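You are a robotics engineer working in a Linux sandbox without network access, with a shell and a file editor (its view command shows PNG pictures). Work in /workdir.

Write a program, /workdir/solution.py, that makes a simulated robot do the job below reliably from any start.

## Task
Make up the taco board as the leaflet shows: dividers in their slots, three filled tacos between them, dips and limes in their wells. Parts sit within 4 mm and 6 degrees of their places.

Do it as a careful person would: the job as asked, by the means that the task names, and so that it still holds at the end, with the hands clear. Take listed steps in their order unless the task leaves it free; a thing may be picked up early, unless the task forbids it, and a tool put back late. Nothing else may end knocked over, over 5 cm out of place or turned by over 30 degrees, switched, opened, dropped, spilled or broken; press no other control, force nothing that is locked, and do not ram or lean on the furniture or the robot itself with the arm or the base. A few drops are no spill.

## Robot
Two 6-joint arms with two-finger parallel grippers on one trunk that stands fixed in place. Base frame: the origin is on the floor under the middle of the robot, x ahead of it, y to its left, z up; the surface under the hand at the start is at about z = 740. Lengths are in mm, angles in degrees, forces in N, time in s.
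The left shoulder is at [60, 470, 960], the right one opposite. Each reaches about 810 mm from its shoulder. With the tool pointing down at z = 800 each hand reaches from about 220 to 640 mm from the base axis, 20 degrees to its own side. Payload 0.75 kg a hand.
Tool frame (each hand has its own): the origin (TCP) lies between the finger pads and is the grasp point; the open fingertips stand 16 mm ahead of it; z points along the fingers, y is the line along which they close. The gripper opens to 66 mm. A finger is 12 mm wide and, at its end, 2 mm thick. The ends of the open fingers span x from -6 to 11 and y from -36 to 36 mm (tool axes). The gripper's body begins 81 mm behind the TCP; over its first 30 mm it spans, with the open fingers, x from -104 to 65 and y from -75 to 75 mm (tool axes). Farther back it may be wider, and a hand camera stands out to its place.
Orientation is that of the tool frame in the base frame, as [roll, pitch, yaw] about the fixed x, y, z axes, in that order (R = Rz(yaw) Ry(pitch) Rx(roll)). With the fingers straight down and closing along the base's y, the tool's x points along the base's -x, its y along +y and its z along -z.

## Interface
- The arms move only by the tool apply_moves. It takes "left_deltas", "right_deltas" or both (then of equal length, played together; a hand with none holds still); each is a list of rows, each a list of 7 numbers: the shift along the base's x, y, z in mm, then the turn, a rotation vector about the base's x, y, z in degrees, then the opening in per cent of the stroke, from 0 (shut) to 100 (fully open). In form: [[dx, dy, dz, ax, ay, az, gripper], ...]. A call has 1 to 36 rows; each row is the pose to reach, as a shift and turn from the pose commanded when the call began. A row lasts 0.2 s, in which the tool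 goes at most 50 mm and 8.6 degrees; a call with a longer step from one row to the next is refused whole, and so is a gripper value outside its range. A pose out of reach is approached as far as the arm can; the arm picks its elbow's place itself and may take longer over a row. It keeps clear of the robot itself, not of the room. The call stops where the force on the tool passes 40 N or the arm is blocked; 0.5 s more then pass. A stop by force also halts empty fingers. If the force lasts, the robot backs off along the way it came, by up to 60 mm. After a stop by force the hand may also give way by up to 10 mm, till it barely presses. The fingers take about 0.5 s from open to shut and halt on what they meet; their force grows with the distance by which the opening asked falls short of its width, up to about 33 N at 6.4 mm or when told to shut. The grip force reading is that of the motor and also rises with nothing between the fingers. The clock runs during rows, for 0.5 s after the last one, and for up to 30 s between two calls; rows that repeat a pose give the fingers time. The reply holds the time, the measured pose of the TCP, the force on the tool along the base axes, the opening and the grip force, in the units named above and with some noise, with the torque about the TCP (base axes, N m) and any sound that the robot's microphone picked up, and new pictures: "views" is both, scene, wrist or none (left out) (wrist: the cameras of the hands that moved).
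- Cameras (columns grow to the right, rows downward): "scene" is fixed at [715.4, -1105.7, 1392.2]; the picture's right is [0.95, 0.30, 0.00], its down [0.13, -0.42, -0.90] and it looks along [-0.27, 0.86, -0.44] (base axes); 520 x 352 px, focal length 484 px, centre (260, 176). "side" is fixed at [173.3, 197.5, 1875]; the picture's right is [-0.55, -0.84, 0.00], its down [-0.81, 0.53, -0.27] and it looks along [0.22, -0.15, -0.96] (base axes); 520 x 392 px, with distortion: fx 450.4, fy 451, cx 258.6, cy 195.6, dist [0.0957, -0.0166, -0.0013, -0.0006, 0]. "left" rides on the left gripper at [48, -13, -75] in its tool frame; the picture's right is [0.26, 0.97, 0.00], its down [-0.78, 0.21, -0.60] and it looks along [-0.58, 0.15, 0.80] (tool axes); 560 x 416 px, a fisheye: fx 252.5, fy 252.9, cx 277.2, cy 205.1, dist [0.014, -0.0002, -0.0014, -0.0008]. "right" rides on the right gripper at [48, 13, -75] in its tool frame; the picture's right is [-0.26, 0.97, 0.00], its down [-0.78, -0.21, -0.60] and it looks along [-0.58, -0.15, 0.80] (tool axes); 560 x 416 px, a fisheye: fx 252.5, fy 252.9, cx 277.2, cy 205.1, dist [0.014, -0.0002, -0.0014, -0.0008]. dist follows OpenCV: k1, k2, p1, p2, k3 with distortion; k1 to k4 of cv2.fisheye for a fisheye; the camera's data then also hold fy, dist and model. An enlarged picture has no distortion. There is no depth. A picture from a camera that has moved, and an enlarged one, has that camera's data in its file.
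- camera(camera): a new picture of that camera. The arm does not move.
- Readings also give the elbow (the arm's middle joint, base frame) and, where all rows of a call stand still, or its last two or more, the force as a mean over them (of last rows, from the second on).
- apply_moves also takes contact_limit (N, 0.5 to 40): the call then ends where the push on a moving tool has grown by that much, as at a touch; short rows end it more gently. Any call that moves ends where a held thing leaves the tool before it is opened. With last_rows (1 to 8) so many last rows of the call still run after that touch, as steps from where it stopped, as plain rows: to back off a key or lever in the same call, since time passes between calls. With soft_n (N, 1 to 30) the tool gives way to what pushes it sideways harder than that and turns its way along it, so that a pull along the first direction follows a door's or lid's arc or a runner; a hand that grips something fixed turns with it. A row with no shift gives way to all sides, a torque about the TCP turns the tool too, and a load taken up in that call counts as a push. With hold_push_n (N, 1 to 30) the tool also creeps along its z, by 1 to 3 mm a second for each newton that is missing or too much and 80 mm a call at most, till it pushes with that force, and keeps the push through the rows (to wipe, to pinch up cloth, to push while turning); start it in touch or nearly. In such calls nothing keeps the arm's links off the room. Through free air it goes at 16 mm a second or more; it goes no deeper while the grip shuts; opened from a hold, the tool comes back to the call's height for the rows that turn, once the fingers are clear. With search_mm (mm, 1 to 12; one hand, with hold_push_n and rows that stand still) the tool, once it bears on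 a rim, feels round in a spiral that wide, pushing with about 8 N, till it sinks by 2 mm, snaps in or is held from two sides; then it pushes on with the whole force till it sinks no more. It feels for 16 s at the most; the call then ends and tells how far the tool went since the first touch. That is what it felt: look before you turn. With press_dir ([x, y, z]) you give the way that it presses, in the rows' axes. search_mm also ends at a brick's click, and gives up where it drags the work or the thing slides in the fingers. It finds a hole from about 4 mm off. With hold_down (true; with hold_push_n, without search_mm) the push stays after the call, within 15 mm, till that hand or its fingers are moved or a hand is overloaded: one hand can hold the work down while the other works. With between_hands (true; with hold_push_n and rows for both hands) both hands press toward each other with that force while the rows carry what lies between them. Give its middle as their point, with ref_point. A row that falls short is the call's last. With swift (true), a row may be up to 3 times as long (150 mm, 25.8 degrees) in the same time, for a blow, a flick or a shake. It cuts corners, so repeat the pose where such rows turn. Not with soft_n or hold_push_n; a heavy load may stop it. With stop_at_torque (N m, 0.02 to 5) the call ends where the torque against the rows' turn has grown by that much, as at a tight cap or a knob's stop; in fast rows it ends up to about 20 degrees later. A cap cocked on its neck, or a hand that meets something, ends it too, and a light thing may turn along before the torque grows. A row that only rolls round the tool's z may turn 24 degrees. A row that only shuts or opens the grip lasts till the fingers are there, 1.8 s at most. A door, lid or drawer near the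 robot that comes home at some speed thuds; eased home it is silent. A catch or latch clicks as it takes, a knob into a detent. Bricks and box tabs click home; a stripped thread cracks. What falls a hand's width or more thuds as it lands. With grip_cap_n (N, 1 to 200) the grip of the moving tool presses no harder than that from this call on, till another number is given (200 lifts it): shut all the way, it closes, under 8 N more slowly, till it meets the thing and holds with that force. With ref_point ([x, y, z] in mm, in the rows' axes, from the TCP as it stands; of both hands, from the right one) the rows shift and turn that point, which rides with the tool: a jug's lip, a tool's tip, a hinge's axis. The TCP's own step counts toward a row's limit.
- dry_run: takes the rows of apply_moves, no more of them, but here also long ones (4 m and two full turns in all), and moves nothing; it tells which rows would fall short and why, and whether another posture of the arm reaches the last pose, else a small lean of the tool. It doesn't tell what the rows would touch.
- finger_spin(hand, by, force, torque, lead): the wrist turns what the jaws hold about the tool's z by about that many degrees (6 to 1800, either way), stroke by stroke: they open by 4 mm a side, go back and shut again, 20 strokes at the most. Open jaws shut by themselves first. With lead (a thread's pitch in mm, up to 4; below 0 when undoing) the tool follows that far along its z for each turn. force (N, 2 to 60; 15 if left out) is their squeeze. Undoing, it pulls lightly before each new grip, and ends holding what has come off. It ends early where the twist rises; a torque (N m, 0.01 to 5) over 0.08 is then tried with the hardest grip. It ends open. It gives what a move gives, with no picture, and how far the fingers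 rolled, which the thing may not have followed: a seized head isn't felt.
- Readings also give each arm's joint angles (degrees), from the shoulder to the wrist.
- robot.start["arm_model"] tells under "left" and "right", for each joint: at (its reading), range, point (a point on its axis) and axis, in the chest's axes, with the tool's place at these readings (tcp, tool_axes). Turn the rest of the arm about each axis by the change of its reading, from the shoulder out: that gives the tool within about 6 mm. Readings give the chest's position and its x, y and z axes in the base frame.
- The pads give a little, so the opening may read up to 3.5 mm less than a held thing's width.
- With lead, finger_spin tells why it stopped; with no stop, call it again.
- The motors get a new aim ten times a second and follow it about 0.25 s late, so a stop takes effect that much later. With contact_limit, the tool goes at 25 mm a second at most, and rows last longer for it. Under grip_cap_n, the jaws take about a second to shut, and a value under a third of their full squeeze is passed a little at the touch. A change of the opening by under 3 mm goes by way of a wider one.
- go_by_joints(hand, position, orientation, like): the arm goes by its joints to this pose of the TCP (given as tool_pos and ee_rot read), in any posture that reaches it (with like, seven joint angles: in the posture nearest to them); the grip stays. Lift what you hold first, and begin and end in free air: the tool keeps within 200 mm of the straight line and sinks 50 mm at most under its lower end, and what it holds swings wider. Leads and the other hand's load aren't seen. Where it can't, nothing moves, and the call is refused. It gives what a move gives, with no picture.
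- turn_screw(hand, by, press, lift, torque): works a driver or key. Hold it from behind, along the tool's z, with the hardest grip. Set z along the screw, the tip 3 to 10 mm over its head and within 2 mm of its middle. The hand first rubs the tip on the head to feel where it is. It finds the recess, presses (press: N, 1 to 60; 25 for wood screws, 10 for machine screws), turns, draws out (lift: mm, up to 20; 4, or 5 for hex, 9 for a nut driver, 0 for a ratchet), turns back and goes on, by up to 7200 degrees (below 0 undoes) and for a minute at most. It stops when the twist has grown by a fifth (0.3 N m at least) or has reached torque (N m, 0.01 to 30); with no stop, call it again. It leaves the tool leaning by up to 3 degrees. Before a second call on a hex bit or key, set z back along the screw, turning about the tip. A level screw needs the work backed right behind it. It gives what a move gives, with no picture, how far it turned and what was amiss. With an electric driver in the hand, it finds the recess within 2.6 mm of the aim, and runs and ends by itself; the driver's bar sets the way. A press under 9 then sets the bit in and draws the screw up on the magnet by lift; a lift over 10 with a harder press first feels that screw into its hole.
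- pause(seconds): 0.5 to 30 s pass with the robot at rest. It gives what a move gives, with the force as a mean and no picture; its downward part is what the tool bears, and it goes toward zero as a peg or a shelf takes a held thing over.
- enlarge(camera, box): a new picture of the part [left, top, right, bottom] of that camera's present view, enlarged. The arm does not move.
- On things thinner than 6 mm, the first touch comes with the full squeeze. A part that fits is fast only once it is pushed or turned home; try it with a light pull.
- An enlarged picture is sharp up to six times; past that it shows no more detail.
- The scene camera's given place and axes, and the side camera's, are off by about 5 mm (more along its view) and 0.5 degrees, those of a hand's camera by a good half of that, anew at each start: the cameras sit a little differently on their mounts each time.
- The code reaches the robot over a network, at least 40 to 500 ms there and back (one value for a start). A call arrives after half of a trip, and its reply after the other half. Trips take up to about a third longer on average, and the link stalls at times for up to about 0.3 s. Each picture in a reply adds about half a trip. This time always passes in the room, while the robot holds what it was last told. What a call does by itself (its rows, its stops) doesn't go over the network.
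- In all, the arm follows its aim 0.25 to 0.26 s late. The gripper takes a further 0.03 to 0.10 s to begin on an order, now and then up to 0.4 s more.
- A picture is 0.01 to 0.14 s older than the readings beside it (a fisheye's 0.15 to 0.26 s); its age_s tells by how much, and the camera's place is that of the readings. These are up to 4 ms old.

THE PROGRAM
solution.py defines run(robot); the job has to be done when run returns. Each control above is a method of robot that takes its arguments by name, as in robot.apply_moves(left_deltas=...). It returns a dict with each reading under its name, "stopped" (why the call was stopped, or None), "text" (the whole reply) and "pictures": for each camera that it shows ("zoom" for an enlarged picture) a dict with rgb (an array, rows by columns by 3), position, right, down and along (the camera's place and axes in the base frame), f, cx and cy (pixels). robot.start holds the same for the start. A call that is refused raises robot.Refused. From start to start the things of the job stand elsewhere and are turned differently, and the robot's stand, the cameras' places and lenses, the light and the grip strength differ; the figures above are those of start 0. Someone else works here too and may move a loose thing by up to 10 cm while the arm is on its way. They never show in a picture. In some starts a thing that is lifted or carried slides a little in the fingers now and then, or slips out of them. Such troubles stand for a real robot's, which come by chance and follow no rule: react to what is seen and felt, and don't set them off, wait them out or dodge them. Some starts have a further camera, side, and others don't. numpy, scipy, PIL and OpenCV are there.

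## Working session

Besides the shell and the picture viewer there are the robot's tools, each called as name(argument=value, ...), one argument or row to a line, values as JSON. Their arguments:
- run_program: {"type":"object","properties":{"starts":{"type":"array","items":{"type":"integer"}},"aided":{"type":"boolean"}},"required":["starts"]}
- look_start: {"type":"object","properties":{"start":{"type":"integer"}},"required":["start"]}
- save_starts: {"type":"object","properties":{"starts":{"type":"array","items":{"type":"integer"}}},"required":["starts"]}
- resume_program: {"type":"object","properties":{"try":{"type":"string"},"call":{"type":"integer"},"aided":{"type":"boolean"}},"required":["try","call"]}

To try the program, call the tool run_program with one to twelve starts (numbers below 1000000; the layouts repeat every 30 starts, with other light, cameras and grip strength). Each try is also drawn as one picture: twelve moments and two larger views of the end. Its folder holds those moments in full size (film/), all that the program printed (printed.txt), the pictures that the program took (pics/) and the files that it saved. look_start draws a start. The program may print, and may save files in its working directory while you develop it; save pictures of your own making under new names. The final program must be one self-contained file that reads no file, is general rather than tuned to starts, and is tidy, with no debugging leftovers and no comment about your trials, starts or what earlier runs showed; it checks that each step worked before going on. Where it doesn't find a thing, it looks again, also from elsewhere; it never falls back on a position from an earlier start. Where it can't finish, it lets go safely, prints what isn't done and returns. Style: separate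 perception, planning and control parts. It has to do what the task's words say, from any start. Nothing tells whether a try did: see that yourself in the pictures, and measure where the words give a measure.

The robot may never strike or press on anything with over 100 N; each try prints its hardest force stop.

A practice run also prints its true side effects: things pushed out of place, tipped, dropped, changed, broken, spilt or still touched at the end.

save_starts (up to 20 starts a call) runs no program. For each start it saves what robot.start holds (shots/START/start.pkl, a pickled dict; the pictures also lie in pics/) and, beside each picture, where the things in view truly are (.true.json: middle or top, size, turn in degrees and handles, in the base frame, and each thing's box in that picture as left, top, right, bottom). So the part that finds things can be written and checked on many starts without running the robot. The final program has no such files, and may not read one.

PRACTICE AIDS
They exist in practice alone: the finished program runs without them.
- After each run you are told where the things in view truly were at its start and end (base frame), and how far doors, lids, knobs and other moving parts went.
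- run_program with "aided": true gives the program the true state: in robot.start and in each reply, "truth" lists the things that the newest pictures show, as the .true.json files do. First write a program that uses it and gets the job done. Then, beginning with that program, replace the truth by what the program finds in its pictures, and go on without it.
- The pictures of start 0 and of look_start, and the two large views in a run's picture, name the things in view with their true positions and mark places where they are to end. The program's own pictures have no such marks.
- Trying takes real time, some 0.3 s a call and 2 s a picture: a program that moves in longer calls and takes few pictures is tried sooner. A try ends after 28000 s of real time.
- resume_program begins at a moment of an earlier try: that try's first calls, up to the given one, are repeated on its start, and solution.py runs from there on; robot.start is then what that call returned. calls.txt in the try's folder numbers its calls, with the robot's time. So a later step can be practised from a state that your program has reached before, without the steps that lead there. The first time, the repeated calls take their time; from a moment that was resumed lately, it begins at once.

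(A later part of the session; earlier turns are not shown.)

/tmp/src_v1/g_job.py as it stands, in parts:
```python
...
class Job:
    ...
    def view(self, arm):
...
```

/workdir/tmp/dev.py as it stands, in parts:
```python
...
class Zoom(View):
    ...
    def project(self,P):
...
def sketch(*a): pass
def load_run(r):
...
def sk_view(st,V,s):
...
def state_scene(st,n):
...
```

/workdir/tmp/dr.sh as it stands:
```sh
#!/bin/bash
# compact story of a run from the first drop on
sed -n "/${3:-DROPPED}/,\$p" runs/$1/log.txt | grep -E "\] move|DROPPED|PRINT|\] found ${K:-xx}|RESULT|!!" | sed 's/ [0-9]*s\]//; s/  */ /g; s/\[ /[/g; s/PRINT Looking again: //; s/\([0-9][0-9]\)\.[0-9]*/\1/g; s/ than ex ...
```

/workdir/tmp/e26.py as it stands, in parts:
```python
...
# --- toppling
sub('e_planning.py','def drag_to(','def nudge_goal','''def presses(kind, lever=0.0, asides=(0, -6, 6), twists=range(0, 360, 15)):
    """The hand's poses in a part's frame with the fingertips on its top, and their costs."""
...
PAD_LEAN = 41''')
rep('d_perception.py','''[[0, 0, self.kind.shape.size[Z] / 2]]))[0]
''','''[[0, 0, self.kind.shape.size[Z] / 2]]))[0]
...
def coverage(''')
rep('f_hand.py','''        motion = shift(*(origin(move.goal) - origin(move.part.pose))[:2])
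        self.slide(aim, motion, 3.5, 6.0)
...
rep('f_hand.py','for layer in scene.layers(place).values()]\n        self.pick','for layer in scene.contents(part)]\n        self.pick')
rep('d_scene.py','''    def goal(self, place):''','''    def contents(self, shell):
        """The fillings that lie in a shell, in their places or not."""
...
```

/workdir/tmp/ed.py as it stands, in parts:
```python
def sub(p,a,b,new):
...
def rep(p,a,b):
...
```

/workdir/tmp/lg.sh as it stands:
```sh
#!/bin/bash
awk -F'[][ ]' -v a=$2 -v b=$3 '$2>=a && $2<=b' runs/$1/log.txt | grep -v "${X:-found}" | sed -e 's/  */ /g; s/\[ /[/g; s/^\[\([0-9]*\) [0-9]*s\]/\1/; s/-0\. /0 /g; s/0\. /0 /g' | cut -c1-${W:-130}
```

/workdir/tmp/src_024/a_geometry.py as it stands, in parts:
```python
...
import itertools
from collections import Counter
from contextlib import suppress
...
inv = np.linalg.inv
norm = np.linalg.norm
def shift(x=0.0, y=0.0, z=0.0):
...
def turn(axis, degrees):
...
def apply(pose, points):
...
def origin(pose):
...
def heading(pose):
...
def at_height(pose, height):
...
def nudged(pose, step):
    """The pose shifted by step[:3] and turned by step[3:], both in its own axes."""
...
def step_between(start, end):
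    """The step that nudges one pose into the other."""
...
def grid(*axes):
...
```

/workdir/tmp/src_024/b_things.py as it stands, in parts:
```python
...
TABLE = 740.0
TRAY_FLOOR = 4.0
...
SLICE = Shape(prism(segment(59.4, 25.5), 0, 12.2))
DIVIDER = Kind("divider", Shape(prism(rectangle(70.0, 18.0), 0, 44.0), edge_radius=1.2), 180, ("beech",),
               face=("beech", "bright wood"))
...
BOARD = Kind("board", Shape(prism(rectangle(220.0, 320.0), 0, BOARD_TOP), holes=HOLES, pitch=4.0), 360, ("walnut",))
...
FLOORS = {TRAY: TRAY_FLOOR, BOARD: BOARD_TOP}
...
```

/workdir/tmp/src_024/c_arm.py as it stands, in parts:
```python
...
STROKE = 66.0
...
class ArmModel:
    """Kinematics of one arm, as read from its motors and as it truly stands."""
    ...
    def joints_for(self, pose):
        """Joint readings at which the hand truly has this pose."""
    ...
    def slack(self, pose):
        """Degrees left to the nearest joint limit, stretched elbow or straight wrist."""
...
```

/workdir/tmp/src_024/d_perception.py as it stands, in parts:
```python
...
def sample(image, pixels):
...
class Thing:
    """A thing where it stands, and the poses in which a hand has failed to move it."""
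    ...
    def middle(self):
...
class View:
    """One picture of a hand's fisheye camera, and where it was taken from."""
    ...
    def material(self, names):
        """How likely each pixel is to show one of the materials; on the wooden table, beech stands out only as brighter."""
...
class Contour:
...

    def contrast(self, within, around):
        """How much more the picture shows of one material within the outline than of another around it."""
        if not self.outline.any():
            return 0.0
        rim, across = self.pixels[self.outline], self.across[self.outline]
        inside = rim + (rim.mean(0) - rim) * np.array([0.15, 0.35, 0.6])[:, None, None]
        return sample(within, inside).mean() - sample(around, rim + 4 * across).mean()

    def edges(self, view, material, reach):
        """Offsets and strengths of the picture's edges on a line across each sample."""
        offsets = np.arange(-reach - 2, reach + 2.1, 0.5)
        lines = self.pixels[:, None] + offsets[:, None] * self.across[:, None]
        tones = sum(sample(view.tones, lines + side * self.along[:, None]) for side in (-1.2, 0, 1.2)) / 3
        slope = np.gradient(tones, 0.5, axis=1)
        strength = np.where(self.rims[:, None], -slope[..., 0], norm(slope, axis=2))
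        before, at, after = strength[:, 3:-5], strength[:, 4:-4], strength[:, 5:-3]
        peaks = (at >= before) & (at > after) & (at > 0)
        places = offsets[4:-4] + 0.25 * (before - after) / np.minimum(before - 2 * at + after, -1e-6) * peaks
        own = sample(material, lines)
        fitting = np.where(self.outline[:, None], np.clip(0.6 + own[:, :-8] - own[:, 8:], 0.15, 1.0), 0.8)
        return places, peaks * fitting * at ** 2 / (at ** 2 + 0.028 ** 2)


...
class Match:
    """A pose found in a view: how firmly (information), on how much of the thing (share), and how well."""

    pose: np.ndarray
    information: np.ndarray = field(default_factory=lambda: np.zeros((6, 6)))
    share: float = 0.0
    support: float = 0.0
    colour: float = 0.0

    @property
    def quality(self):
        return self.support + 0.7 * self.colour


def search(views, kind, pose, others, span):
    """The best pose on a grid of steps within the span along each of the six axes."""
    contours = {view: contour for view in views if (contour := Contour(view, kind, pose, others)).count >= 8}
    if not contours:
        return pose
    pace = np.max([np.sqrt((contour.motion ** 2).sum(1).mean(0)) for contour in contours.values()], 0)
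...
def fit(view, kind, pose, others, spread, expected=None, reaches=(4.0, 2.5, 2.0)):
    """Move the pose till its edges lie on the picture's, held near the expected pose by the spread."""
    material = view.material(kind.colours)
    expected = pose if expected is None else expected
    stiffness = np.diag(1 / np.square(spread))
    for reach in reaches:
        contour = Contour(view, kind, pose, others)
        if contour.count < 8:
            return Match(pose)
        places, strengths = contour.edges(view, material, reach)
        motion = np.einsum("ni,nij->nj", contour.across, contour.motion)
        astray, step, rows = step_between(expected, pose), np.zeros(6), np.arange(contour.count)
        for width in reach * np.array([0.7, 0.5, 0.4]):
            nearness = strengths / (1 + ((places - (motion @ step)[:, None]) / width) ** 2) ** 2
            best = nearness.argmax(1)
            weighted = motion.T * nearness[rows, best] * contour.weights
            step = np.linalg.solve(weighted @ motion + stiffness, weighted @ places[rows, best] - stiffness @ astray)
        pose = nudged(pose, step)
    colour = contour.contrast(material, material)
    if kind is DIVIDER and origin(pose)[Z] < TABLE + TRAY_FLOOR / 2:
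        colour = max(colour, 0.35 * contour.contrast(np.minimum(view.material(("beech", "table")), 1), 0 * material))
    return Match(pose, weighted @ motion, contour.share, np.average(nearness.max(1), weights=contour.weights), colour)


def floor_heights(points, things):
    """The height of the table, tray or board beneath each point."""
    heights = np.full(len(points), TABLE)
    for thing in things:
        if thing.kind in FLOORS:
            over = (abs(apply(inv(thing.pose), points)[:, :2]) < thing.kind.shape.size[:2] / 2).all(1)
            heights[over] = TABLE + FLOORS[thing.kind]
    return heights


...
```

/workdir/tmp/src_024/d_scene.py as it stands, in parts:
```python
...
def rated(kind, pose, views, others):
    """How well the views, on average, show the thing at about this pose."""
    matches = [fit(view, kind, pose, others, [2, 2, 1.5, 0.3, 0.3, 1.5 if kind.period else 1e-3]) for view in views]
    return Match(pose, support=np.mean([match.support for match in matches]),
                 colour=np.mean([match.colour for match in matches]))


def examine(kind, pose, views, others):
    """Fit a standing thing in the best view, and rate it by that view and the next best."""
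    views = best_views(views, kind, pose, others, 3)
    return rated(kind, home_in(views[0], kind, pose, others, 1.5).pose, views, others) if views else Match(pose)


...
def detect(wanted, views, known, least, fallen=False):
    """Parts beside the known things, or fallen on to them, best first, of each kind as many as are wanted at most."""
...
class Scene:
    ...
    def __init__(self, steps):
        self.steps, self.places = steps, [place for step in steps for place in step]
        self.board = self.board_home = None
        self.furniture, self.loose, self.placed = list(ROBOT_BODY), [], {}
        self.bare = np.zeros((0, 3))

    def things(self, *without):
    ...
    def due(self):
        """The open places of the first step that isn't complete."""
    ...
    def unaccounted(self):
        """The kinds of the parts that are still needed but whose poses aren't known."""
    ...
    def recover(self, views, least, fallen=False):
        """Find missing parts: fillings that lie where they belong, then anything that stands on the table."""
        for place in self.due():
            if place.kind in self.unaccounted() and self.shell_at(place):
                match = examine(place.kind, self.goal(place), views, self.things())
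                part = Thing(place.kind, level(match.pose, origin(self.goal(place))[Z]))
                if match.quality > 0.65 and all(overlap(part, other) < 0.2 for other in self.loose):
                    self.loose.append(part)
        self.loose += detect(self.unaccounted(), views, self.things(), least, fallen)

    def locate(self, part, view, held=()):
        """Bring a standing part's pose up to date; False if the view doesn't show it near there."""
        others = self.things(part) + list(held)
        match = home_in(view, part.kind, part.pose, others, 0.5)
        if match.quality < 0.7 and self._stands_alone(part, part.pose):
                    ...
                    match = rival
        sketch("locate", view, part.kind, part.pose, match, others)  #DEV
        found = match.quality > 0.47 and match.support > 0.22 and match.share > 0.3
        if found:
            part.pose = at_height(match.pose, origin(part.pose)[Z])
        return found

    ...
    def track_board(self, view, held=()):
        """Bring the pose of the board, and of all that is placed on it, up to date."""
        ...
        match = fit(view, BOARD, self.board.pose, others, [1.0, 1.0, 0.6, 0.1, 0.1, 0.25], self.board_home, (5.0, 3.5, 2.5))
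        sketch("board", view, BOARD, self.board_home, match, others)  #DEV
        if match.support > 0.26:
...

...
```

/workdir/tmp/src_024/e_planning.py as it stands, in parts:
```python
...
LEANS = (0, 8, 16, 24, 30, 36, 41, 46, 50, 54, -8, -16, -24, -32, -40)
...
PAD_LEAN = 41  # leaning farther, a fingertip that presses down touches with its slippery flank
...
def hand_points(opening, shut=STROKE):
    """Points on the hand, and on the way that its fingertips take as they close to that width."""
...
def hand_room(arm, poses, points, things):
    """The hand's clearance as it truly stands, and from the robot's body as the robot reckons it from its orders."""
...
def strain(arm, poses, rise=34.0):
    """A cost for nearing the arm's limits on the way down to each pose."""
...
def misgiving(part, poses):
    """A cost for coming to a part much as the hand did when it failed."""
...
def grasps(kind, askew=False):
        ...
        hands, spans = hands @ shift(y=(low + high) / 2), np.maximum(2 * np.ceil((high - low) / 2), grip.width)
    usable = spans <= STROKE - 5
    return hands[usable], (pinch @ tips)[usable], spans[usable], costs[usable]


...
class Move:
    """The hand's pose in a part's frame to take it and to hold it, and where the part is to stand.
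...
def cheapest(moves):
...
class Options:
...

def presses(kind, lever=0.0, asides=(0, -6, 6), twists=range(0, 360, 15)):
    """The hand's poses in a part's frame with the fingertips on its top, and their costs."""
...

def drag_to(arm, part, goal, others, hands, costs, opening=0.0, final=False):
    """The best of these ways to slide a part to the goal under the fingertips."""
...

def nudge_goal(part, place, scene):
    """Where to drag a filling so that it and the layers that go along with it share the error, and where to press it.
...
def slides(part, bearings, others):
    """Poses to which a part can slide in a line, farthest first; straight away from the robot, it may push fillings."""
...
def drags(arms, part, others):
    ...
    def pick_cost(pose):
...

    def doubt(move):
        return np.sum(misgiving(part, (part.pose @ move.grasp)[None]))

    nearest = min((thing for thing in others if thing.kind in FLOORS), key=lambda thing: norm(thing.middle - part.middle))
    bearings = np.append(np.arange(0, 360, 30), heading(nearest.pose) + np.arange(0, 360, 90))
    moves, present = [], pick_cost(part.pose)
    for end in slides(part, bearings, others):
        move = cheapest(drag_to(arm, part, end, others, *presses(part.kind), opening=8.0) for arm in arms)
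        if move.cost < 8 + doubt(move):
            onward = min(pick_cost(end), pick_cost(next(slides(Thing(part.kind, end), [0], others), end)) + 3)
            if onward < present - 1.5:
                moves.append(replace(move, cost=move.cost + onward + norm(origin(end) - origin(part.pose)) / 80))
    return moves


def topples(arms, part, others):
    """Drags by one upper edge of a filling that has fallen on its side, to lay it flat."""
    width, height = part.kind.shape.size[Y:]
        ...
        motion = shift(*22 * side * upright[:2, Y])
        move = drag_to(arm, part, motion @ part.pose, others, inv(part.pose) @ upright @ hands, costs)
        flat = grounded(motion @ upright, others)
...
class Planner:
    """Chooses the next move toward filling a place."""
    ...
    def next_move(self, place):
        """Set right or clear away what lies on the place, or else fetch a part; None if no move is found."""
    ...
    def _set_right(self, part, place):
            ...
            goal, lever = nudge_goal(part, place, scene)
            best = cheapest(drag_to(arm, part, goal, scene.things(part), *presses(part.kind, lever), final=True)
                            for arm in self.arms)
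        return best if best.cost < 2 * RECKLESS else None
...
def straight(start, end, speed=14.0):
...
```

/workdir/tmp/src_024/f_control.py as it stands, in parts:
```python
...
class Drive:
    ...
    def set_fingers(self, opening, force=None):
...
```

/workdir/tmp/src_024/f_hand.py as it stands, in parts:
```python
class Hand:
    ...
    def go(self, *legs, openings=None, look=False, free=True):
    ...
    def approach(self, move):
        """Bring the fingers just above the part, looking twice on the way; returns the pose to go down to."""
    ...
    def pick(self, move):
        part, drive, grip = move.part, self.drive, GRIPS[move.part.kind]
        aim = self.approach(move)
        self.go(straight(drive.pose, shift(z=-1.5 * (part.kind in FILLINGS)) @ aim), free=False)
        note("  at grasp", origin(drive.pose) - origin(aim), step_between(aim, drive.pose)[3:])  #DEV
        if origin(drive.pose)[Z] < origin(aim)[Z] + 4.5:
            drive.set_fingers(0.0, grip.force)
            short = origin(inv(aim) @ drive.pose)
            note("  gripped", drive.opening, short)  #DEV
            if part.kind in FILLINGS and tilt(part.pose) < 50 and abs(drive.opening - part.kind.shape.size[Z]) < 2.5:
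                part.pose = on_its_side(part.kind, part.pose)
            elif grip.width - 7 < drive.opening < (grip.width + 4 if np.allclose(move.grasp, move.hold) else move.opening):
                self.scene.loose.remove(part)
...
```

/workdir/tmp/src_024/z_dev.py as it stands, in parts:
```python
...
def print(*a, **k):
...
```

View /workdir/tmp/a.png

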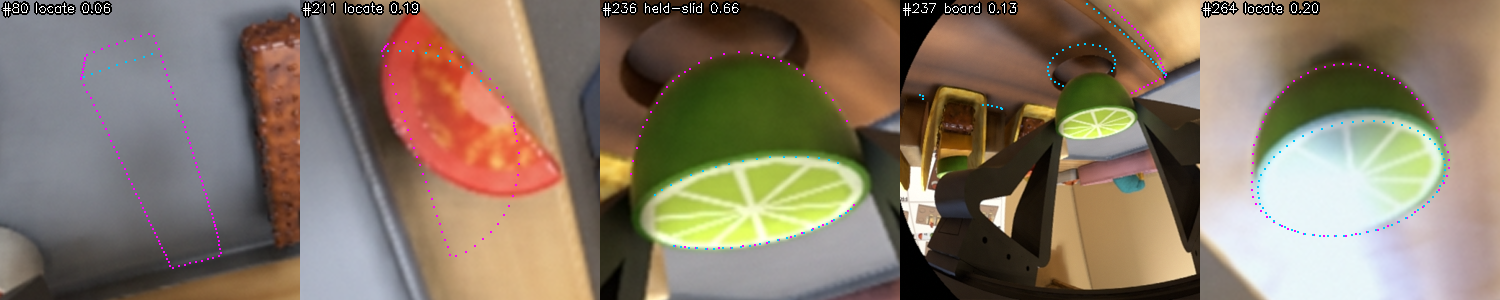

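```bash
cd /workdir; export OMP_NUM_THREADS=1; cat tmp/sk.py; sed -n '60,100p' tmp/dev.py | cut -c1-220; cat > tmp/t13.py <<'E'
from dev import *
import glob
# colour of the top of cheeses in shells, over all runs
for r in sorted(glob.glob('runs/024_*'))+sorted(glob.glob('runs/020_*')):
    st,V,S=load_run(r[5:]); o=[]
    for k,s in S.items():
        if s['kind']=='cheese' and s['tag']=='locate' and s['pose'][2,3]>780 and s['support']>0.3:
            a=ArmModel(s['side'],st); a.errors,a.balance=s['errors'],s['balance']; d=V[s['n']]; v=View(a,d['joints'],d['opening'],d['picture'])
            px=v.project(apply(s['pose'],grid(np.arange(-30,31,6),[-6,0,6],[12])))
            o.append((float(sample(v.material(('cheese',)),px).mean().round(2)),*np.median(np.where(sample(v.rgb,px)<250,sample(v.rgb,px)*a.balance,255),0).astype(int).tolist()))
    if o: print(r[5:],[(round(x[0],2),*x[1:]) for x in sorted(o)[:2]])
E
python3 tmp/t13.py
```

```text
from dev import *
ims=[]; size=int(os.environ.get('S',300))
for a in sys.argv[1:]:
    if '_' in a: st,V,S=load_run(a); continue
    if a[0]=='n': ims.append(cv2.resize(V[int(a[1:])]['picture']['rgb'][:,72:488,::-1],(size,size),interpolation=cv2.INTER_AREA)); continue
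    s=S[int(a)]; v,k,oth=sk_view(st,V,s); ims.append(sk_draw(v,k,s['pose'],oth,f"#{a} {s['tag']} {s['support']:.2f}",size))
mont(ims,'tmp/a.png',min(len(ims),1800//size))
    f=open(glob.glob(f'/workdir/runs/{r}*/views.pkl')[0],'rb'); st=pickle.load(f); V={}; S={}
    try:
        while True:
            d=pickle.load(f)
            if d['tag']=='view': V[d['n']]=d
            elif d['tag']=='state': st.setdefault('states',{})[d['n']]=d
            else: S[d['k']]=d
    except (EOFError,pickle.UnpicklingError): pass
    return st,V,S
def sk_view(st,V,s):
    a=ArmModel(s['side'],st if 'mount' not in s else dict(st,pictures={s['side']:dict(position=[0,0,0],right=[1,0,0],down=[0,1,0],along=[0,0,1])})); a.nominal_mount=s.get('mount',a.nominal_mount); a.errors,a.balance=s['e
    return v,KN[s['kind']],[Thing(KN[n],p) for n,p in s['others']]
def sk_draw(v,k,pose,oth,text,size=300):
    P=v.project(apply(pose,k.shape.corners)); r=min(max(np.ptp(P,axis=0).max()*1.25,120),416); c=np.clip((P.max(0)+P.min(0))/2,r/2,[560-r/2,416-r/2]); sc=size/r
    im=cv2.warpAffine(v.rgb[:,:,::-1],np.array([[sc,0,size/2-sc*c[0]],[0,sc,size/2-sc*c[1]]]),(size,size),flags=cv2.INTER_CUBIC); C=Contour(v,k,pose,oth)
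    for p,o in zip(C.pixels,C.outline):
        x,y=np.round((p-c)*sc+size/2-.5).astype(int)
        if 0<=x<size and 0<=y<size: im[y:y+2,x:x+2]=(255,0,255) if o else (255,200,0)
    cv2.putText(im,text,(2,12),0,.42,(0,0,0),3); cv2.putText(im,text,(2,12),0,.42,(255,255,255),1); return im

def state_scene(st,n):
    s=st['states'][n]; arms=[]
    for side in('right','left'):
        a=ArmModel(side,dict(st,pictures={side:dict(position=[0,0,0],right=[1,0,0],down=[0,1,0],along=[0,0,1])})); a.errors,a.balance,a.nominal_mount,_=s['arms'][side]; arms.append(a)
    sc=Scene(leaflet_steps()); T=lambda ts:[Thing(KN[k],p,f) for k,p,f in ts]
    sc.set_board(s['home']); sc.board.pose,sc.bare,sc.furniture,sc.loose=s['board'],s['bare'],T(s['furniture']),T(s['loose']); sc.placed={sc.places[i]:Thing(sc.places[i].kind,p) for i,p in s['placed'].items()}
    return arms,sc
def save_state(j): pass
024_start300 [(0.86, 227, 166, 80), (0.9, 246, 178, 83)]
024_start301 [(0.54, 235, 181, 102), (0.62, 241, 183, 100)]
024_start302 [(0.91, 219, 153, 70), (0.98, 215, 143, 40)]
024_start303 [(0.69, 141, 96, 39), (0.7, 187, 131, 59)]
024_start305 [(0.86, 190, 131, 58), (0.97, 251, 174, 62)]
024_start306 [(0.77, 210, 151, 75), (0.92, 213, 146, 63)]
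024_start307 [(0.54, 255, 198, 116), (0.55, 255, 203, 116)]
024_start319 [(0.48, 188, 133, 69), (0.66, 200, 146, 75)]
020_start34 [(0.89, 201, 143, 60), (0.95, 193, 131, 46)]
020_start35 [(0.85, 255, 175, 83), (0.96, 219, 151, 57)]
020_start39 [(0.8, 163, 109, 45), (0.8, 165, 114, 44)]
020_start42 [(0.93, 234, 169, 77), (0.93, 236, 170, 77)]
020_start48 [(0.89, 224, 164, 75), (0.91, 218, 159, 74)]
020_start62 [(0.79, 183, 121, 53), (0.79, 188, 125, 54)]
```

```bash
cd /workdir; export OMP_NUM_THREADS=1; K=meat W=125 tmp/dr.sh 024_start324 40 "move meat" | grep -v RESULT | sed -n '4,12p'; for r in 302 319; do grep -E "\] move meat" runs/024_start$r/log.txt | sed 's/  */ /g; s/\[ /[/g' | awk '$7>5.5 || $6=="drag"' | cut -c1-130; done; grep -n "HAND_LENGTH =" src/*.py; sed -n '/def slack/,/^$/p' src/c_arm.py
```

```text
157 move meat right carry 5.74 44 [606 -107 744 ] [410 32 740] [-18 0. -30] [2.4 -2.4 10]
168 move meat left carry-final 2.73 39 [410 31 740 ] [588 187 767] [180 0. -8.] [-0.8 0. 5.4]
180 move meat right carry 18 40 [750 -223 740 ] [410 48 740] [-132 16 -46] [-10 3.9 15]
185 the fingers missed the meat.
185 move meat right carry 20 40 [756 -223 740 ] [410 80 740] [-132 16 -46] [21 3.9 15]
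191 the fingers missed the meat.
191 no meat is in reach.
203 found meat [764 -218 740 ] 124 0.0 1.02
203 no meat is in reach.
[155 588s] move meat right carry 13.91 66.0 [734.4 -240.4 740. ] [378. 16. 740.] [-48. -8. -46.] [16.7 -5.2 13. ]
[179 665s] move meat left drag-final 5.7 0.0 [569.9 80.6 766.6] [567.8 77.6 766.6] [180. 0. -24.] [-5.5 0. 21.2]
[121 510s] move meat right carry 6.15 34.0 [572.1 -110.2 744. ] [376.7 128.6 764.2] [-0. 0. -24.] [-29.6 0. 6.5]
[133 556s] move meat right carry 6.27 30.0 [570.3 -111.3 744. ] [429.3 -6.6 764.2] [-0. 0. -24.] [-13.6 0. 6.5]
[136 575s] move meat right carry 7.31 30.0 [570.6 -109.1 744. ] [376.7 128.6 764.2] [-0. 0. -24.] [-29.6 0. 6.5]
[168 718s] move meat right drag 7.49 8.0 [719.2 -180.1 740. ] [667.2 -210.1 740. ] [-90. 0. -41.] [-0. -4.5 22.7]
[175 745s] move meat right drag 4.5 8.0 [666. -209.5 740. ] [666. -249.5 740. ] [-90. 0. -24.] [-0. -5.5 21.2]
[183 801s] move meat right carry 7.38 39.0 [664.2 -245.6 740. ] [430.1 -7.6 764.7] [-162. 8. -24.] [-2.1 -1.4 10.5]
src/c_arm.py:8:UPPER_ARM, FOREARM, HAND_LENGTH = 305.9, 300.0, 215.7
    def slack(self, pose):
        """Degrees left to the nearest joint limit, stretched elbow or straight wrist."""
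        joints = self.joints_for(pose)
        low = np.array([-80.0, -40.0, 15.0, -110.0, 10.0, -168.0])
        high = np.array([80.0, 80.5, 163.0, 110.0, 106.0, 168.0])
        return np.minimum(joints - low, high - joints).min(-1)
```

```bash
cd /workdir; export OMP_NUM_THREADS=1; cat > tmp/t14.py <<'E'
from dev import *
st,V,S=load_run('024_start324'); arms,sc=state_scene(st,180); arm=arms[0]
r=np.arange(680,790)
for lean in (36,41,46,50,54):
    for spin in (0,90):
        P=shift(*arm.shoulder[:2],759)@turn(Z,19)@shift(r)@turn(Y,-lean)@turn(Z,spin)
        s=arm.slack(P); print(lean,spin,r[s>0].max(initial=0),r[np.isfinite(strain(arm,P))].max(initial=0),r[s>-8].max(initial=0),arm.joints_for(P[s>0][-1]).round())
print([(t.kind.name,origin(t.pose).round()) for t in sc.things() if norm(t.middle[:2]-[745,-230])<330])
print({k:v for k,v in st['arm_model']['right'].items() if k not in('tcp','tool_axes')} if isinstance(st['arm_model']['right'],dict) and 0 else [j['range'] for j in st['arm_model']['right']['joints']])
E
python3 tmp/t14.py; grep TRIAL runs/021*/log.txt | sed 's/  */ /g' | cut -d' ' -f4- | cut -c1-80 | tail -n 10
```

```text
skip 52 180
46 0 0 8 3.5 0 R 711.16 hand [15.3 5.4] -2.91 meat [-8. -2. 4.]
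46 0 180 8 3.5 0 R 702.94 hand [-21.4 -7. ] -7.78 meat [1. 0. 0.]
41 0 90 8 3.5 0 R 703.88 hand [-9.2 27.2] 3.26 meat [-10. 27. 0.]
41 0 -90 8 3.5 0 R 703.75 hand [ 9.7 -24.7] 3.04 meat [ 8. -26. 0.]
36 0 90 8 3.5 0 R 702.32 hand [-9. 25.3] 2.98 meat [-9. 26. 1.]
36 0 -90 8 3.5 0 R 702.82 hand [ 10.6 -26.6] 3.0 meat [ 8. -27. 0.]
41 0 180 8 3.5 0 R 701.05 hand [-17.3 -4.5] 3.23 meat [-19. -5. 0.]
30 0 90 8 3.5 0 R 681.46 hand [-7.7 24.6] 2.41 meat [-7. 25. 0.]
30 0 -90 8 3.5 0 R 683.51 hand [ 11.2 -23. ] 2.9 meat [ 12. -24. 0.]Traceback (most recent call last):
  File "/workdir/tmp/t14.py", line 2, in <module>
    st,V,S=load_run('024_start324'); arms,sc=state_scene(st,180); arm=arms[0]
                                             ~~~~~~~~~~~^^^^^^^^
  File "/workdir/tmp/dev.py", line 81, in state_scene
    s=st['states'][n]; arms=[]
      ~~~~~~~~~~~~^^^
KeyError: 180
```

```bash
cd /workdir; export OMP_NUM_THREADS=1; sed -i "s/    s=st\['states'\]\[n\]; arms=\[\]/    s=st['states'][max(k for k in st['states'] if k<=n)]; arms=[]/" tmp/dev.py; python3 tmp/t14.py 2>&1 | sed 's/array//g; s/  */ /g' | cut -c1-500
```

```text
36 0 718 718 731 [21. 80. 26. -6. 38. -4.]
36 90 718 718 731 [ 21. 80. 26. -6. 38. -94.]
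41 0 730 730 744 [21. 80. 28. -6. 31. -4.]
41 90 730 730 744 [ 21. 80. 28. -6. 31. -94.]
46 0 739 739 755 [21. 80. 31. -6. 24. -4.]
46 90 739 739 755 [ 21. 80. 31. -6. 24. -94.]
50 0 745 745 763 [21. 80. 33. -6. 18. -3.]
50 90 745 745 763 [ 21. 80. 33. -6. 18. -93.]
54 0 749 749 769 [21. 80. 35. -7. 11. -3.]
54 90 749 749 769 [ 21. 80. 35. -7. 11. -93.]
[('tray', ([ 504., -176., 740.])), ('row of bins', ([ 697., -423., 740.])), ('lime', ([ 504., -248., 744.])), ('cheese', ([ 447., -191., 744.])), ('cheese', ([482., -73., 744.])), ('meat', ([ 750., -224., 740.])), ('salsa dip', ([ 575., -278., 744.]))]
Traceback (most recent call last):
 File "/workdir/tmp/t14.py", line 9, in <module>
 print({k:v for k,v in st['arm_model']['right'].items() if k not in('tcp','tool_axes')} if isinstance(st['arm_model']['right'],dict) and 0 else [j['range'] for j in st['arm_model']['right']['joints']])
 ~~~~~~~~~~~~~~~~~~~~~~~~^^^^^^^^^^
KeyError: 'joints'
```

```bash
cd /workdir/tmp; cat > e27.py <<'E'
from ed import *
sub('e_planning.py','def presses(','def nudge_goal','''def presses(kind, levers=(0,), asides=(0, -6, 6), twists=range(0, 360, 15)):
    """The hand's poses in a part's frame with the fingertips on its top, and their costs."""
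    twist, lean, aside, lever = grid(twists, [lean for lean in LEANS if lean <= PAD_LEAN], asides, levers).T
    hands = shift(lever, aside, kind.shape.size[Z]) @ turn(Z, twist) @ turn(Y, -lean) @ shift(6 * np.sign(lean))
    return hands, (lean / 45) ** 2 + abs(aside) / 5 + abs(lever - levers[0]) / 25


def press_costs(arm, poses, opening, others):
    costs = strain(arm, poses, 12.0) / 2
    index = np.flatnonzero(np.isfinite(costs))
    costs[index] += np.maximum(3 - hand_room(arm, poses[index], hand_points(opening), others), 0) ** 2
    return costs


def slides_to(arm, part, goals, others, hands, costs, opening=0.0, final=False):
    """For each goal, the best of these presses to slide a part there under the fingertips."""
    costs = costs + misgiving(part, part.pose @ hands) + press_costs(arm, part.pose @ hands, opening, others)
    few = np.argsort(costs)[:120]
    for goal in goals:
        halfway = nudged(part.pose, step_between(part.pose, goal) / 2)
        totals = costs[few] + sum(press_costs(arm, pose @ hands[few], opening, others) for pose in (halfway, goal))
        hand = hands[few[totals.argmin()]]
        yield Move(totals.min(), arm, part, hand, hand, opening, goal, final, "drag")


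''')
sub('e_planning.py','    def doubt(move):','def topples','''    nearest = min((thing for thing in others if thing.kind in FLOORS), key=lambda thing: norm(thing.middle - part.middle))
    ends = list(slides(part, np.append(np.arange(0, 360, 30), heading(nearest.pose) + np.arange(0, 360, 90)), others))
    ways = presses(part.kind, part.kind.shape.size[X] * np.array([0] if part.kind.shape is SLICE else [0, -0.33, 0.33]))
    moves, present = [], pick_cost(part.pose)
    for move in map(cheapest, zip(*[slides_to(arm, part, ends, others, *ways, opening=8.0) for arm in arms])):
        if move.cost < 9 + np.sum(misgiving(part, (part.pose @ move.grasp)[None])):
            end = move.goal
            onward = min(pick_cost(end), pick_cost(next(slides(Thing(part.kind, end), [0], others), end)) + 3)
            if onward < present - 1.5:
                moves.append(replace(move, cost=move.cost + onward + norm(origin(end) - origin(part.pose)) / 80))
    return moves


''')
rep('e_planning.py','''        move = drag_to(arm, part, motion @ part.pose, others, inv(part.pose) @ upright @ hands, costs)''','''        move = next(slides_to(arm, part, [motion @ part.pose], others, inv(part.pose) @ upright @ hands, costs))''')
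rep('e_planning.py','''cheapest(drag_to(arm, part, goal, scene.things(part), *presses(part.kind, lever), final=True)
''','''cheapest(next(slides_to(arm, part, [goal], scene.things(part), *presses(part.kind, [lever]), final=True))
''')
# perception
rep('d_perception.py','''    colour: float = 0.0

    @property
    def quality(self):
        return self.support + 0.7 * self.colour
''','''    colour: float = 0.0
    inside: float = 0.0

    @property
    def quality(self):
        return self.support + 0.7 * self.colour

    @property
    def convincing(self):
        """Enough for a thing that is expected here; with clear edges, its colour need not stand out."""
        return self.share > 0.3 and (self.support > 0.22 and self.quality > 0.47 or self.support > 0.32 and self.inside > 0.4)
''')
rep('d_perception.py','''    """A pose found in a view: how firmly (information), on how much of the thing (share), and how well."""''','''    """A pose found in a view.

    It tells how firmly the pose is fixed (information), how much of the thing shows (share), how well its edges
    fit (support), how its colour stands out from what is around (colour), and how much of it has that colour (inside).
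    """''')
sub('d_perception.py','    def contrast(','    def edges','''    def colours(self, material):
        """How much the picture shows of a material within the outline, and around it."""
        if not self.outline.any():
            return 0.0, 0.0
        rim, across = self.pixels[self.outline], self.across[self.outline]
        inside = rim + (rim.mean(0) - rim) * np.array([0.15, 0.35, 0.6])[:, None, None]
        return sample(material, inside).mean(), sample(material, rim + 4 * across).mean()

''')
sub('d_perception.py','    colour = contour.contrast(material, material)','def floor_heights','''    inside, around = contour.colours(material)
    colour = inside - around
    if kind is DIVIDER and origin(pose)[Z] < TABLE + TRAY_FLOOR / 2:
        colour = max(colour, 0.35 * contour.colours(np.minimum(view.material(("beech", "table")), 1))[0])
    support = np.average(nearness.max(1), weights=contour.weights)
    return Match(pose, weighted @ motion, contour.share, support, colour, inside)


''')
rep('d_scene.py','''        found = match.quality > 0.47 and match.support > 0.22 and match.share > 0.3
        if found:
            part.pose = at_height(match.pose, origin(part.pose)[Z])
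        return found''','''        if match.convincing:
            part.pose = at_height(match.pose, origin(part.pose)[Z])
        return match.convincing''')
sub('d_scene.py','    return Match(pose, support=np.mean','def examine(','''    means = np.mean([(match.share, match.support, match.colour, match.inside) for match in matches], 0)
    return Match(pose, sum(match.information for match in matches), *means)


''')
rep('d_scene.py','''                if match.quality > 0.65 and all(''','''                if match.support + 0.7 * match.inside > 0.7 and all(''')
rep('d_scene.py','''        sketch("board", view''','''        if match.support < 0.36:
            start = search([view], BOARD, self.board.pose, others, [9, 9, 6, 0, 0, 0])
            rival = fit(view, BOARD, start, others, [2.0, 2.0, 1.5, 0.2, 0.2, 0.5], reaches=(5.0, 3.5, 2.5))
            if rival.support > max(match.support + 0.12, 0.36):
                match = rival
        sketch("board", view''')
rep('d_scene.py','''        self.loose += detect(self.unaccounted(), views, self.things(), least, fallen)
''','''        self.loose += detect(self.unaccounted(), views, self.things(), least, fallen)
        for part in self.loose:
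            part.failures = self.failures[part.kind]
''')
rep('d_scene.py','''        self.bare = np.zeros((0, 3))
''','''        self.bare, self.failures = np.zeros((0, 3)), defaultdict(list)
''')
E
python3 e27.py; cd ..; sed -i 's/^from collections import Counter/from collections import Counter, defaultdict/' src/a_geometry.py; ./build.sh; export OMP_NUM_THREADS=1; cat > tmp/t15.py <<'E'
from dev import *
import dev
st,V,S=load_run('024_start305')
def sk(tag,view,kind,e,m,o): print('  ',tag,step_between(e,m.pose).round(1),round(m.support,2))
dev.sketch=sk
for k in (237,243):
    s=S[k]; v,_,oth=sk_view(st,V,s); arms,sc=state_scene(st,s['n']); sc.track_board(v,oth[-1:]); print(v.joints.round())
for r,n in (('024_start324',180),('024_start304',143),('024_start302',155),('024_start319',168)):
    st,V,S=load_run(r); arms,sc=state_scene(st,n); p=sc.due()[0]
    for i in range(3):
        t=time.time(); m=Planner(arms,sc).next_move(p)
        print(r,m.arm.side,m.manner,round(m.cost,1),origin(m.part.pose).round(),origin(m.goal).round(),Rotation.from_matrix(m.grasp[:3,:3]).as_euler("ZXY",True).round(),origin(m.grasp).round(),round(time.time()-t))
        if m.manner!='drag': break
        m.part.pose=m.goal
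E
python3 tmp/t15.py
```

```text
2242 solution.py
   board [ 3.6  5.7  1.9  0.1 -0.1 -0.3] 0.4
[58. 74. 32.  9. 33. -6.]
   board [ 3.8  2.8  2.   0.1 -0.1 -0.5] 0.41
[58. 74. 31.  9. 34. -6.]
024_start324 right drag 12.9 [ 750. -224.  740.] [ 724. -239.  740.] [-90.   0. -41.] [32.  1. 23.] 9
024_start324 right carry 12.3 [ 724. -239.  740.] [410.  48. 740.] [-132.    8.  -41.] [-2. -3. 12.] 13
024_start304 left carry 14.3 [665.  67. 740.] [510. 104. 765.] [-132.    8.  -46.] [-18.  -4.  13.] 4
024_start302 right carry 13.9 [ 734. -240.  740.] [378.  16. 740.] [-48.  -8. -46.] [17. -5. 13.] 24
024_start319 right drag 7.5 [ 719. -180.  740.] [ 667. -210.  740.] [-90.   0. -41.] [-0. -5. 23.] 35
024_start319 right drag 4.9 [ 667. -210.  740.] [ 667. -250.  740.] [-90.   0. -24.] [-0. -5. 21.] 38
024_start319 right carry 7.4 [ 667. -250.  740.] [430.  -8. 765.] [-162.    8.  -24.] [-2. -1. 11.] 5
```

```bash
cd /workdir/tmp; python3 - <<'E'
from ed import *
rep('e_planning.py','usable = spans <= STROKE - 5','usable = (spans <= STROKE - 5) & (spans * np.cos(np.radians(twist)) > grip.width - 1)')
E
cd ..; ./build.sh; export OMP_NUM_THREADS=1; S=400 python3 tmp/sk.py 024_start304 n146 n152 n154 >/dev/null; grep -E "^\[15[2-9]" runs/024_start304/log.txt | sed 's/  */ /g' | head -5
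```

```text
2242 solution.py
[152 567s] PRINT Looking again: the meat slipped out of the fingers.
[155 583s] fallen meat [544. 251. 764.] 0.0 0.0 flat 0.0
[155 583s] fallen meat [604.4 67.5 749.9] 8.09 0.48 flat 0.28
[155 583s] fallen meat [544.7 251.5 764.2] 0.0 0.0 flat 1.06
```

View /workdir/tmp/a.png

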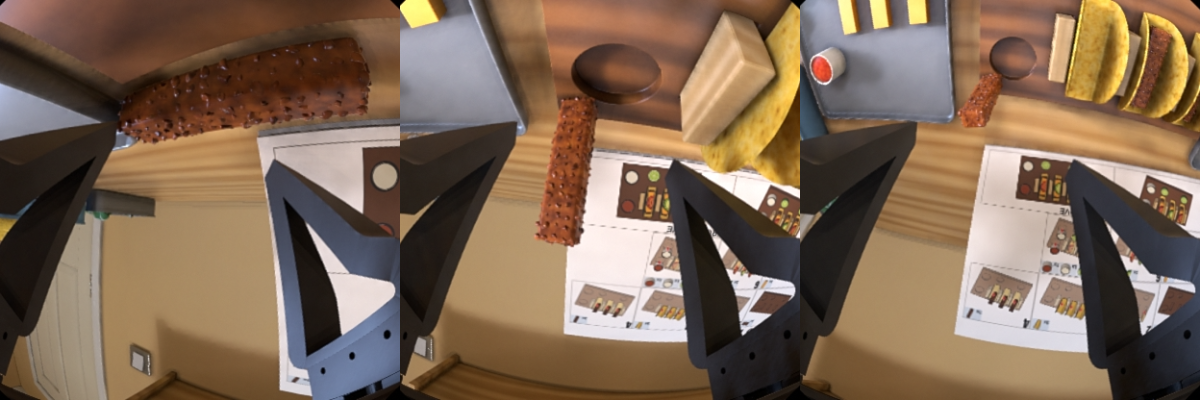

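```bash
cd /workdir; cat > tmp/t16.py <<'E'
import glob,re
for f in sorted(glob.glob('runs/01[6-9]_*/log.txt')+glob.glob('runs/02*/log.txt')):
    m=None
    for l in open(f):
        if '] move ' in l:
            m=None; a=re.findall(r'\[([^\]]*)\]',l); w=l.split('] move ')[1].split('[')[0].split()
            if 'carry' in l and w[0] not in('lime','cream','salsa'):
                e=list(map(float,a[3].split())); tw=(e[0]+90)%180-90
                if abs(tw)>5: m=[f[5:-8].replace('_start',':'),w[0],round(tw),round(e[1]),round(e[2])]
        elif m and 'gripped' in l: m.append(l.split()[3]); print(*m,end='; ')
        elif m and 'PRINT' in l and len(m)>5: print('<'+l.split(':')[1].strip()[4:22]+'>',end=' '); m=None
E
python3 tmp/t16.py
```

```text
019:34 meat 35 -8 -46 26.9; 019:42 meat 18 8 -46 26.6; 019:90 avocado 18 0 -8 27.0; 020:34 meat 48 0 -46 24.8; 020:35 meat -35 -8 -46 26.3; 020:42 meat 35 0 -41 25.3; 020:48 meat -18 -8 -16 25.1; 020:49 meat 48 16 -36 0.0; <fingers missed the> 020:49 meat 48 16 -46 0.0; <fingers missed the> 020:49 meat 48 16 -50 0.0; <fingers missed the> 020:54 meat -18 0 -30 25.0; 020:54 meat 48 16 -50 0.0; <fingers missed the> 020:62 meat -48 -8 -46 26.0; 022:51 meat -18 0 -36 25.1; 022:54 meat -18 0 -30 24.6; <meat slipped out o> 024:301 tomato -18 0 24 30.8; 024:302 meat -48 -8 -46 26.2; 024:304 meat 48 8 -46 29.6; <meat slipped out o> 024:305 meat -18 -8 -24 26.1; 024:319 meat 18 8 -24 29.1; 024:324 meat -18 0 -30 24.6; 
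```

```bash
cd /workdir/tmp; python3 - <<'E'
from ed import *
rep('f_hand.py','''            drive.set_fingers(0.0, grip.force)
''','''            drive.set_fingers(0.0, grip.force)
            if askew and drive.opening > grip.width + 2.5:
                drive.set_fingers(drive.opening + 5)
                drive.set_fingers(0.0, grip.force)
''')
rep('f_hand.py','''        aim = self.approach(move)
        self.go(straight(drive.pose, shift(z=-1.5''','''        aim, askew = self.approach(move), not np.allclose(move.grasp, move.hold)
        self.go(straight(drive.pose, shift(z=-1.5''')
rep('f_hand.py','(grip.width + 4 if np.allclose(move.grasp, move.hold) else move.opening)','(move.opening if askew else grip.width + 4)')
E
cd ..; ./build.sh;  W=150 N=14 tmp/ev.sh '024_start30[01236]' 024_start319 | grep -v "\] move\|end;"; grep -h REVIEW runs/024*/log.txt | sed 's/.*REVIEW //; s/ slice//; s/ dip//; s/[][]//g' | awk '{d=sqrt($2*$2+$3*$3); if(d>2.3||$5>3.5||$5<-3.5)print}' | tr -s ' ' | tr '\n' ';'
```

```text
2245 solution.py
== runs/024_start300
 [123 521s] the meat is not where it was expected. <#79 locate meat [1.5 8.4 0. 0. -0. 5. ] 0.06 -0.0 0.83>
 [222 917s] the tomato slice stands otherwise than expected. <#166 locate tomato slice [-7. -8.2 0.2 -0. -0. -0.3] 0.56 0.92 1.0>
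 [274 1144s] the lime stands otherwise than expected. <#215 locate lime [7.9 7.3 -0.1 -0.1 -0. 0. ] 0.44 0.87 1.0>
 [314 1282s] the salsa dip stands otherwise than expected. <#242 locate salsa dip [8.9 5.3 0.3 -0. -0. 0. ] 0.49 0.63 1.0>
 [330 1334s] !! stopped in row 18 (right hand): the held thing left the tool; the commanded pose is now the measured one <gripped 51.9 [2.3 0.1 -0.7]>
 [332 1341s] the cream dip slipped out of the fingers. <gripped 51.9 [2.3 0.1 -0.7]>
 [351 1424s] The taco board is made up. <#289 locate cream dip [0. -1. 0.3 -0. -0. 0. ] 0.53 0.72 0.72>
== runs/024_start301
 [243 895s] the avocado slice stands otherwise than expected. <#179 locate avocado slice [4. 7.4 -0.1 0. 0. -0.5] 0.52 0.84 1.0>
 [263 998s] the tomato slice is not where it was expected. <#196 locate tomato slice [-0. -4.6 -0. 0. -0. -5.5] 0.09 0.0 1.0>
 [326 1296s] the lime is not where it was expected. <#234 locate lime [2.4 0. -0. -0. 0. 0. ] 0.01 0.0 1.0>
 [342 1360s] the salsa dip stands otherwise than expected. <#244 locate salsa dip [-2.4 10.3 0.9 0.1 -0. 0. ] 0.42 0.6 1.0>
 [354 1397s] the cream dip stands otherwise than expected. <#255 locate cream dip [1.4 7.7 0.6 0. -0.1 0. ] 0.5 0.51 1.0>
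 [371 1462s] The taco board is made up. <#292 locate cream dip [-3.5 -3.1 0.2 -0. 0. -0. ] 0.74 0.75 0.7>
== runs/024_start302
 [382 1344s] The taco board is made up. <#278 locate cream dip [-0.4 0.1 0.2 -0. 0. -0. ] 0.69 0.77 0.72>
== runs/024_start303
 [301 1159s] the board is not where it was. <#220 held lime [-0.5 0.1 -0.1 0.4 0.5 0. ] 0.63 0.96 0.67>
 [357 1372s] The taco board is made up. <#283 locate cream dip [-1.6 -1.5 0.2 -0. 0. -0. ] 0.59 0.68 0.7>
== runs/024_start306
 [163 612s] the cheese stands otherwise than expected. <#113 locate cheese [6.4 -1.2 0.8 -0. -0.1 -1.3] 0.51 0.95 1.0>
 [326 1182s] The taco board is made up. <#272 locate cream dip [-1.4 -1.5 0. -0. 0. 0. ] 0.79 0.65 0.72>
== runs/024_start319
 [128 532s] !! stopped in row 11 (right hand): the held thing left the tool; the commanded pose is now the measured one <gripped 24.3 [0.8 0.5 -3. ]>
 [130 540s] the meat slipped out of the fingers. <gripped 24.3 [0.8 0.5 -3. ]>
 [136 575s] the meat stands otherwise than expected. <#83 locate meat [3. 0.2 -0. -0. -0. -0. ] 0.48 0.91 0.89>
 [321 1323s] the lime stands otherwise than expected. <#228 locate lime [6.1 -3.9 -1.1 0. 0. 0. ] 0.47 0.88 0.97>
 [383 1554s] The taco board is made up. <#299 locate cream dip [-1.2 -0.7 0.3 -0. 0. 0. ] 0.56 0.65 0.72>
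tomato -0.3 2.5 -0.5 0.4;salsa 2.7 -0.8 0.2 0. ;shell -0.3 -2.8 0.2 0.1;salsa 0.2 -3.3 0. 0. ;shell -1.4 -2.7 0.1 0.4;salsa 2.2 -1.3 -1.3 0. ;lime 2.4 -0.9 0.2 0. ;salsa 2.3 -1.4 -1.3 0. ;cream 1.6 -1.7 0.3 0. ;shell -2. -1.2 -0.3 -0.8;
```

```bash
cd /workdir; export OMP_NUM_THREADS=1; cat > tmp/t17.py <<'E'
import glob,re
n=0;c={}
for f in sorted(glob.glob('runs/0*/log.txt')):
    if '022_' in f: continue
    m=None;k=0
    for l in open(f):
        if '] move ' in l: m=l.split('] move ')[1].split()[0]
        if 'gripped' in l and m: k+=1; c[m]=c.get(m,0)+1
        if 'left the tool' in l: print(f[5:-8].replace('_start',':'),m,'k',k,re.search(r'row \d+',l)[0],l.split()[1],end='; ')
print(c)
E
python3 tmp/t17.py; tmp/lg.sh 024_start300 324 340 | cut -c1-100| grep -v "#"; grep "^\[33" runs/024_start300/log.txt | grep found
```

```text
016:33 salsa k 26 row 20 1250s]; 016:42 tomato k 19 row 23 839s]; 016:42 cream k 31 row 18 1403s]; 016:90 salsa k 22 row 20 1250s]; 016:90 salsa k 25 row 12 1393s]; 019:33 meat k 10 row 22 507s]; 020:34 cheese k 15 row 22 661s]; 020:48 meat k 12 row 21 649s]; 020:48 cheese k 20 row 21 1224s]; 020:62 cheese k 16 row 12 772s]; 024:300 cream k 25 row 18 1334s]; 024:304 meat k 11 row 19 561s]; 024:319 meat k 10 row 11 532s]; {'divider': 181, 'shell': 137, 'meat': 225, 'cheese': 152, 'tomato': 125, 'avocado': 54, 'lime': 72, 'salsa': 29, 'cream': 22}
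324 seat 0.6 [25.1 39.2 16.7 21.4 28.2 24.2 26.8]
324 RESULT salsa dip [0.9 0.1 0.2 0 ]
324 move cream dip right carry-final 2.27 66.0 [726.2 -216.4 740 ] [401.1 -22.7 754. ] [15. 0 -36.] 
328 at grasp [1.3 0.9 0.9] [0 -0.1 -0.3]
329 gripped 51.9 [2.3 0.1 -0.7]
330 !! stopped in row 18 (right hand): the held thing left the tool; the commanded pose is now the m
331 opened 25.2 [1.9 0.8 0.7]
332 PRINT Looking again: the cream dip slipped out of the fingers.
335 move cream dip right carry-final 2.14 66.0 [728.2 -228.7 740 ] [401.1 -22.7 754. ] [15. 0 -36.] 
339 at grasp [1.5 0.6 2.8] [-0.2 -0.4 0 ]
340 gripped 52.1 [3.4 0.3 1. ]
[335 1356s] found cream dip [ 728.2 -228.7  740. ] 0.0 0.0 1.12
```

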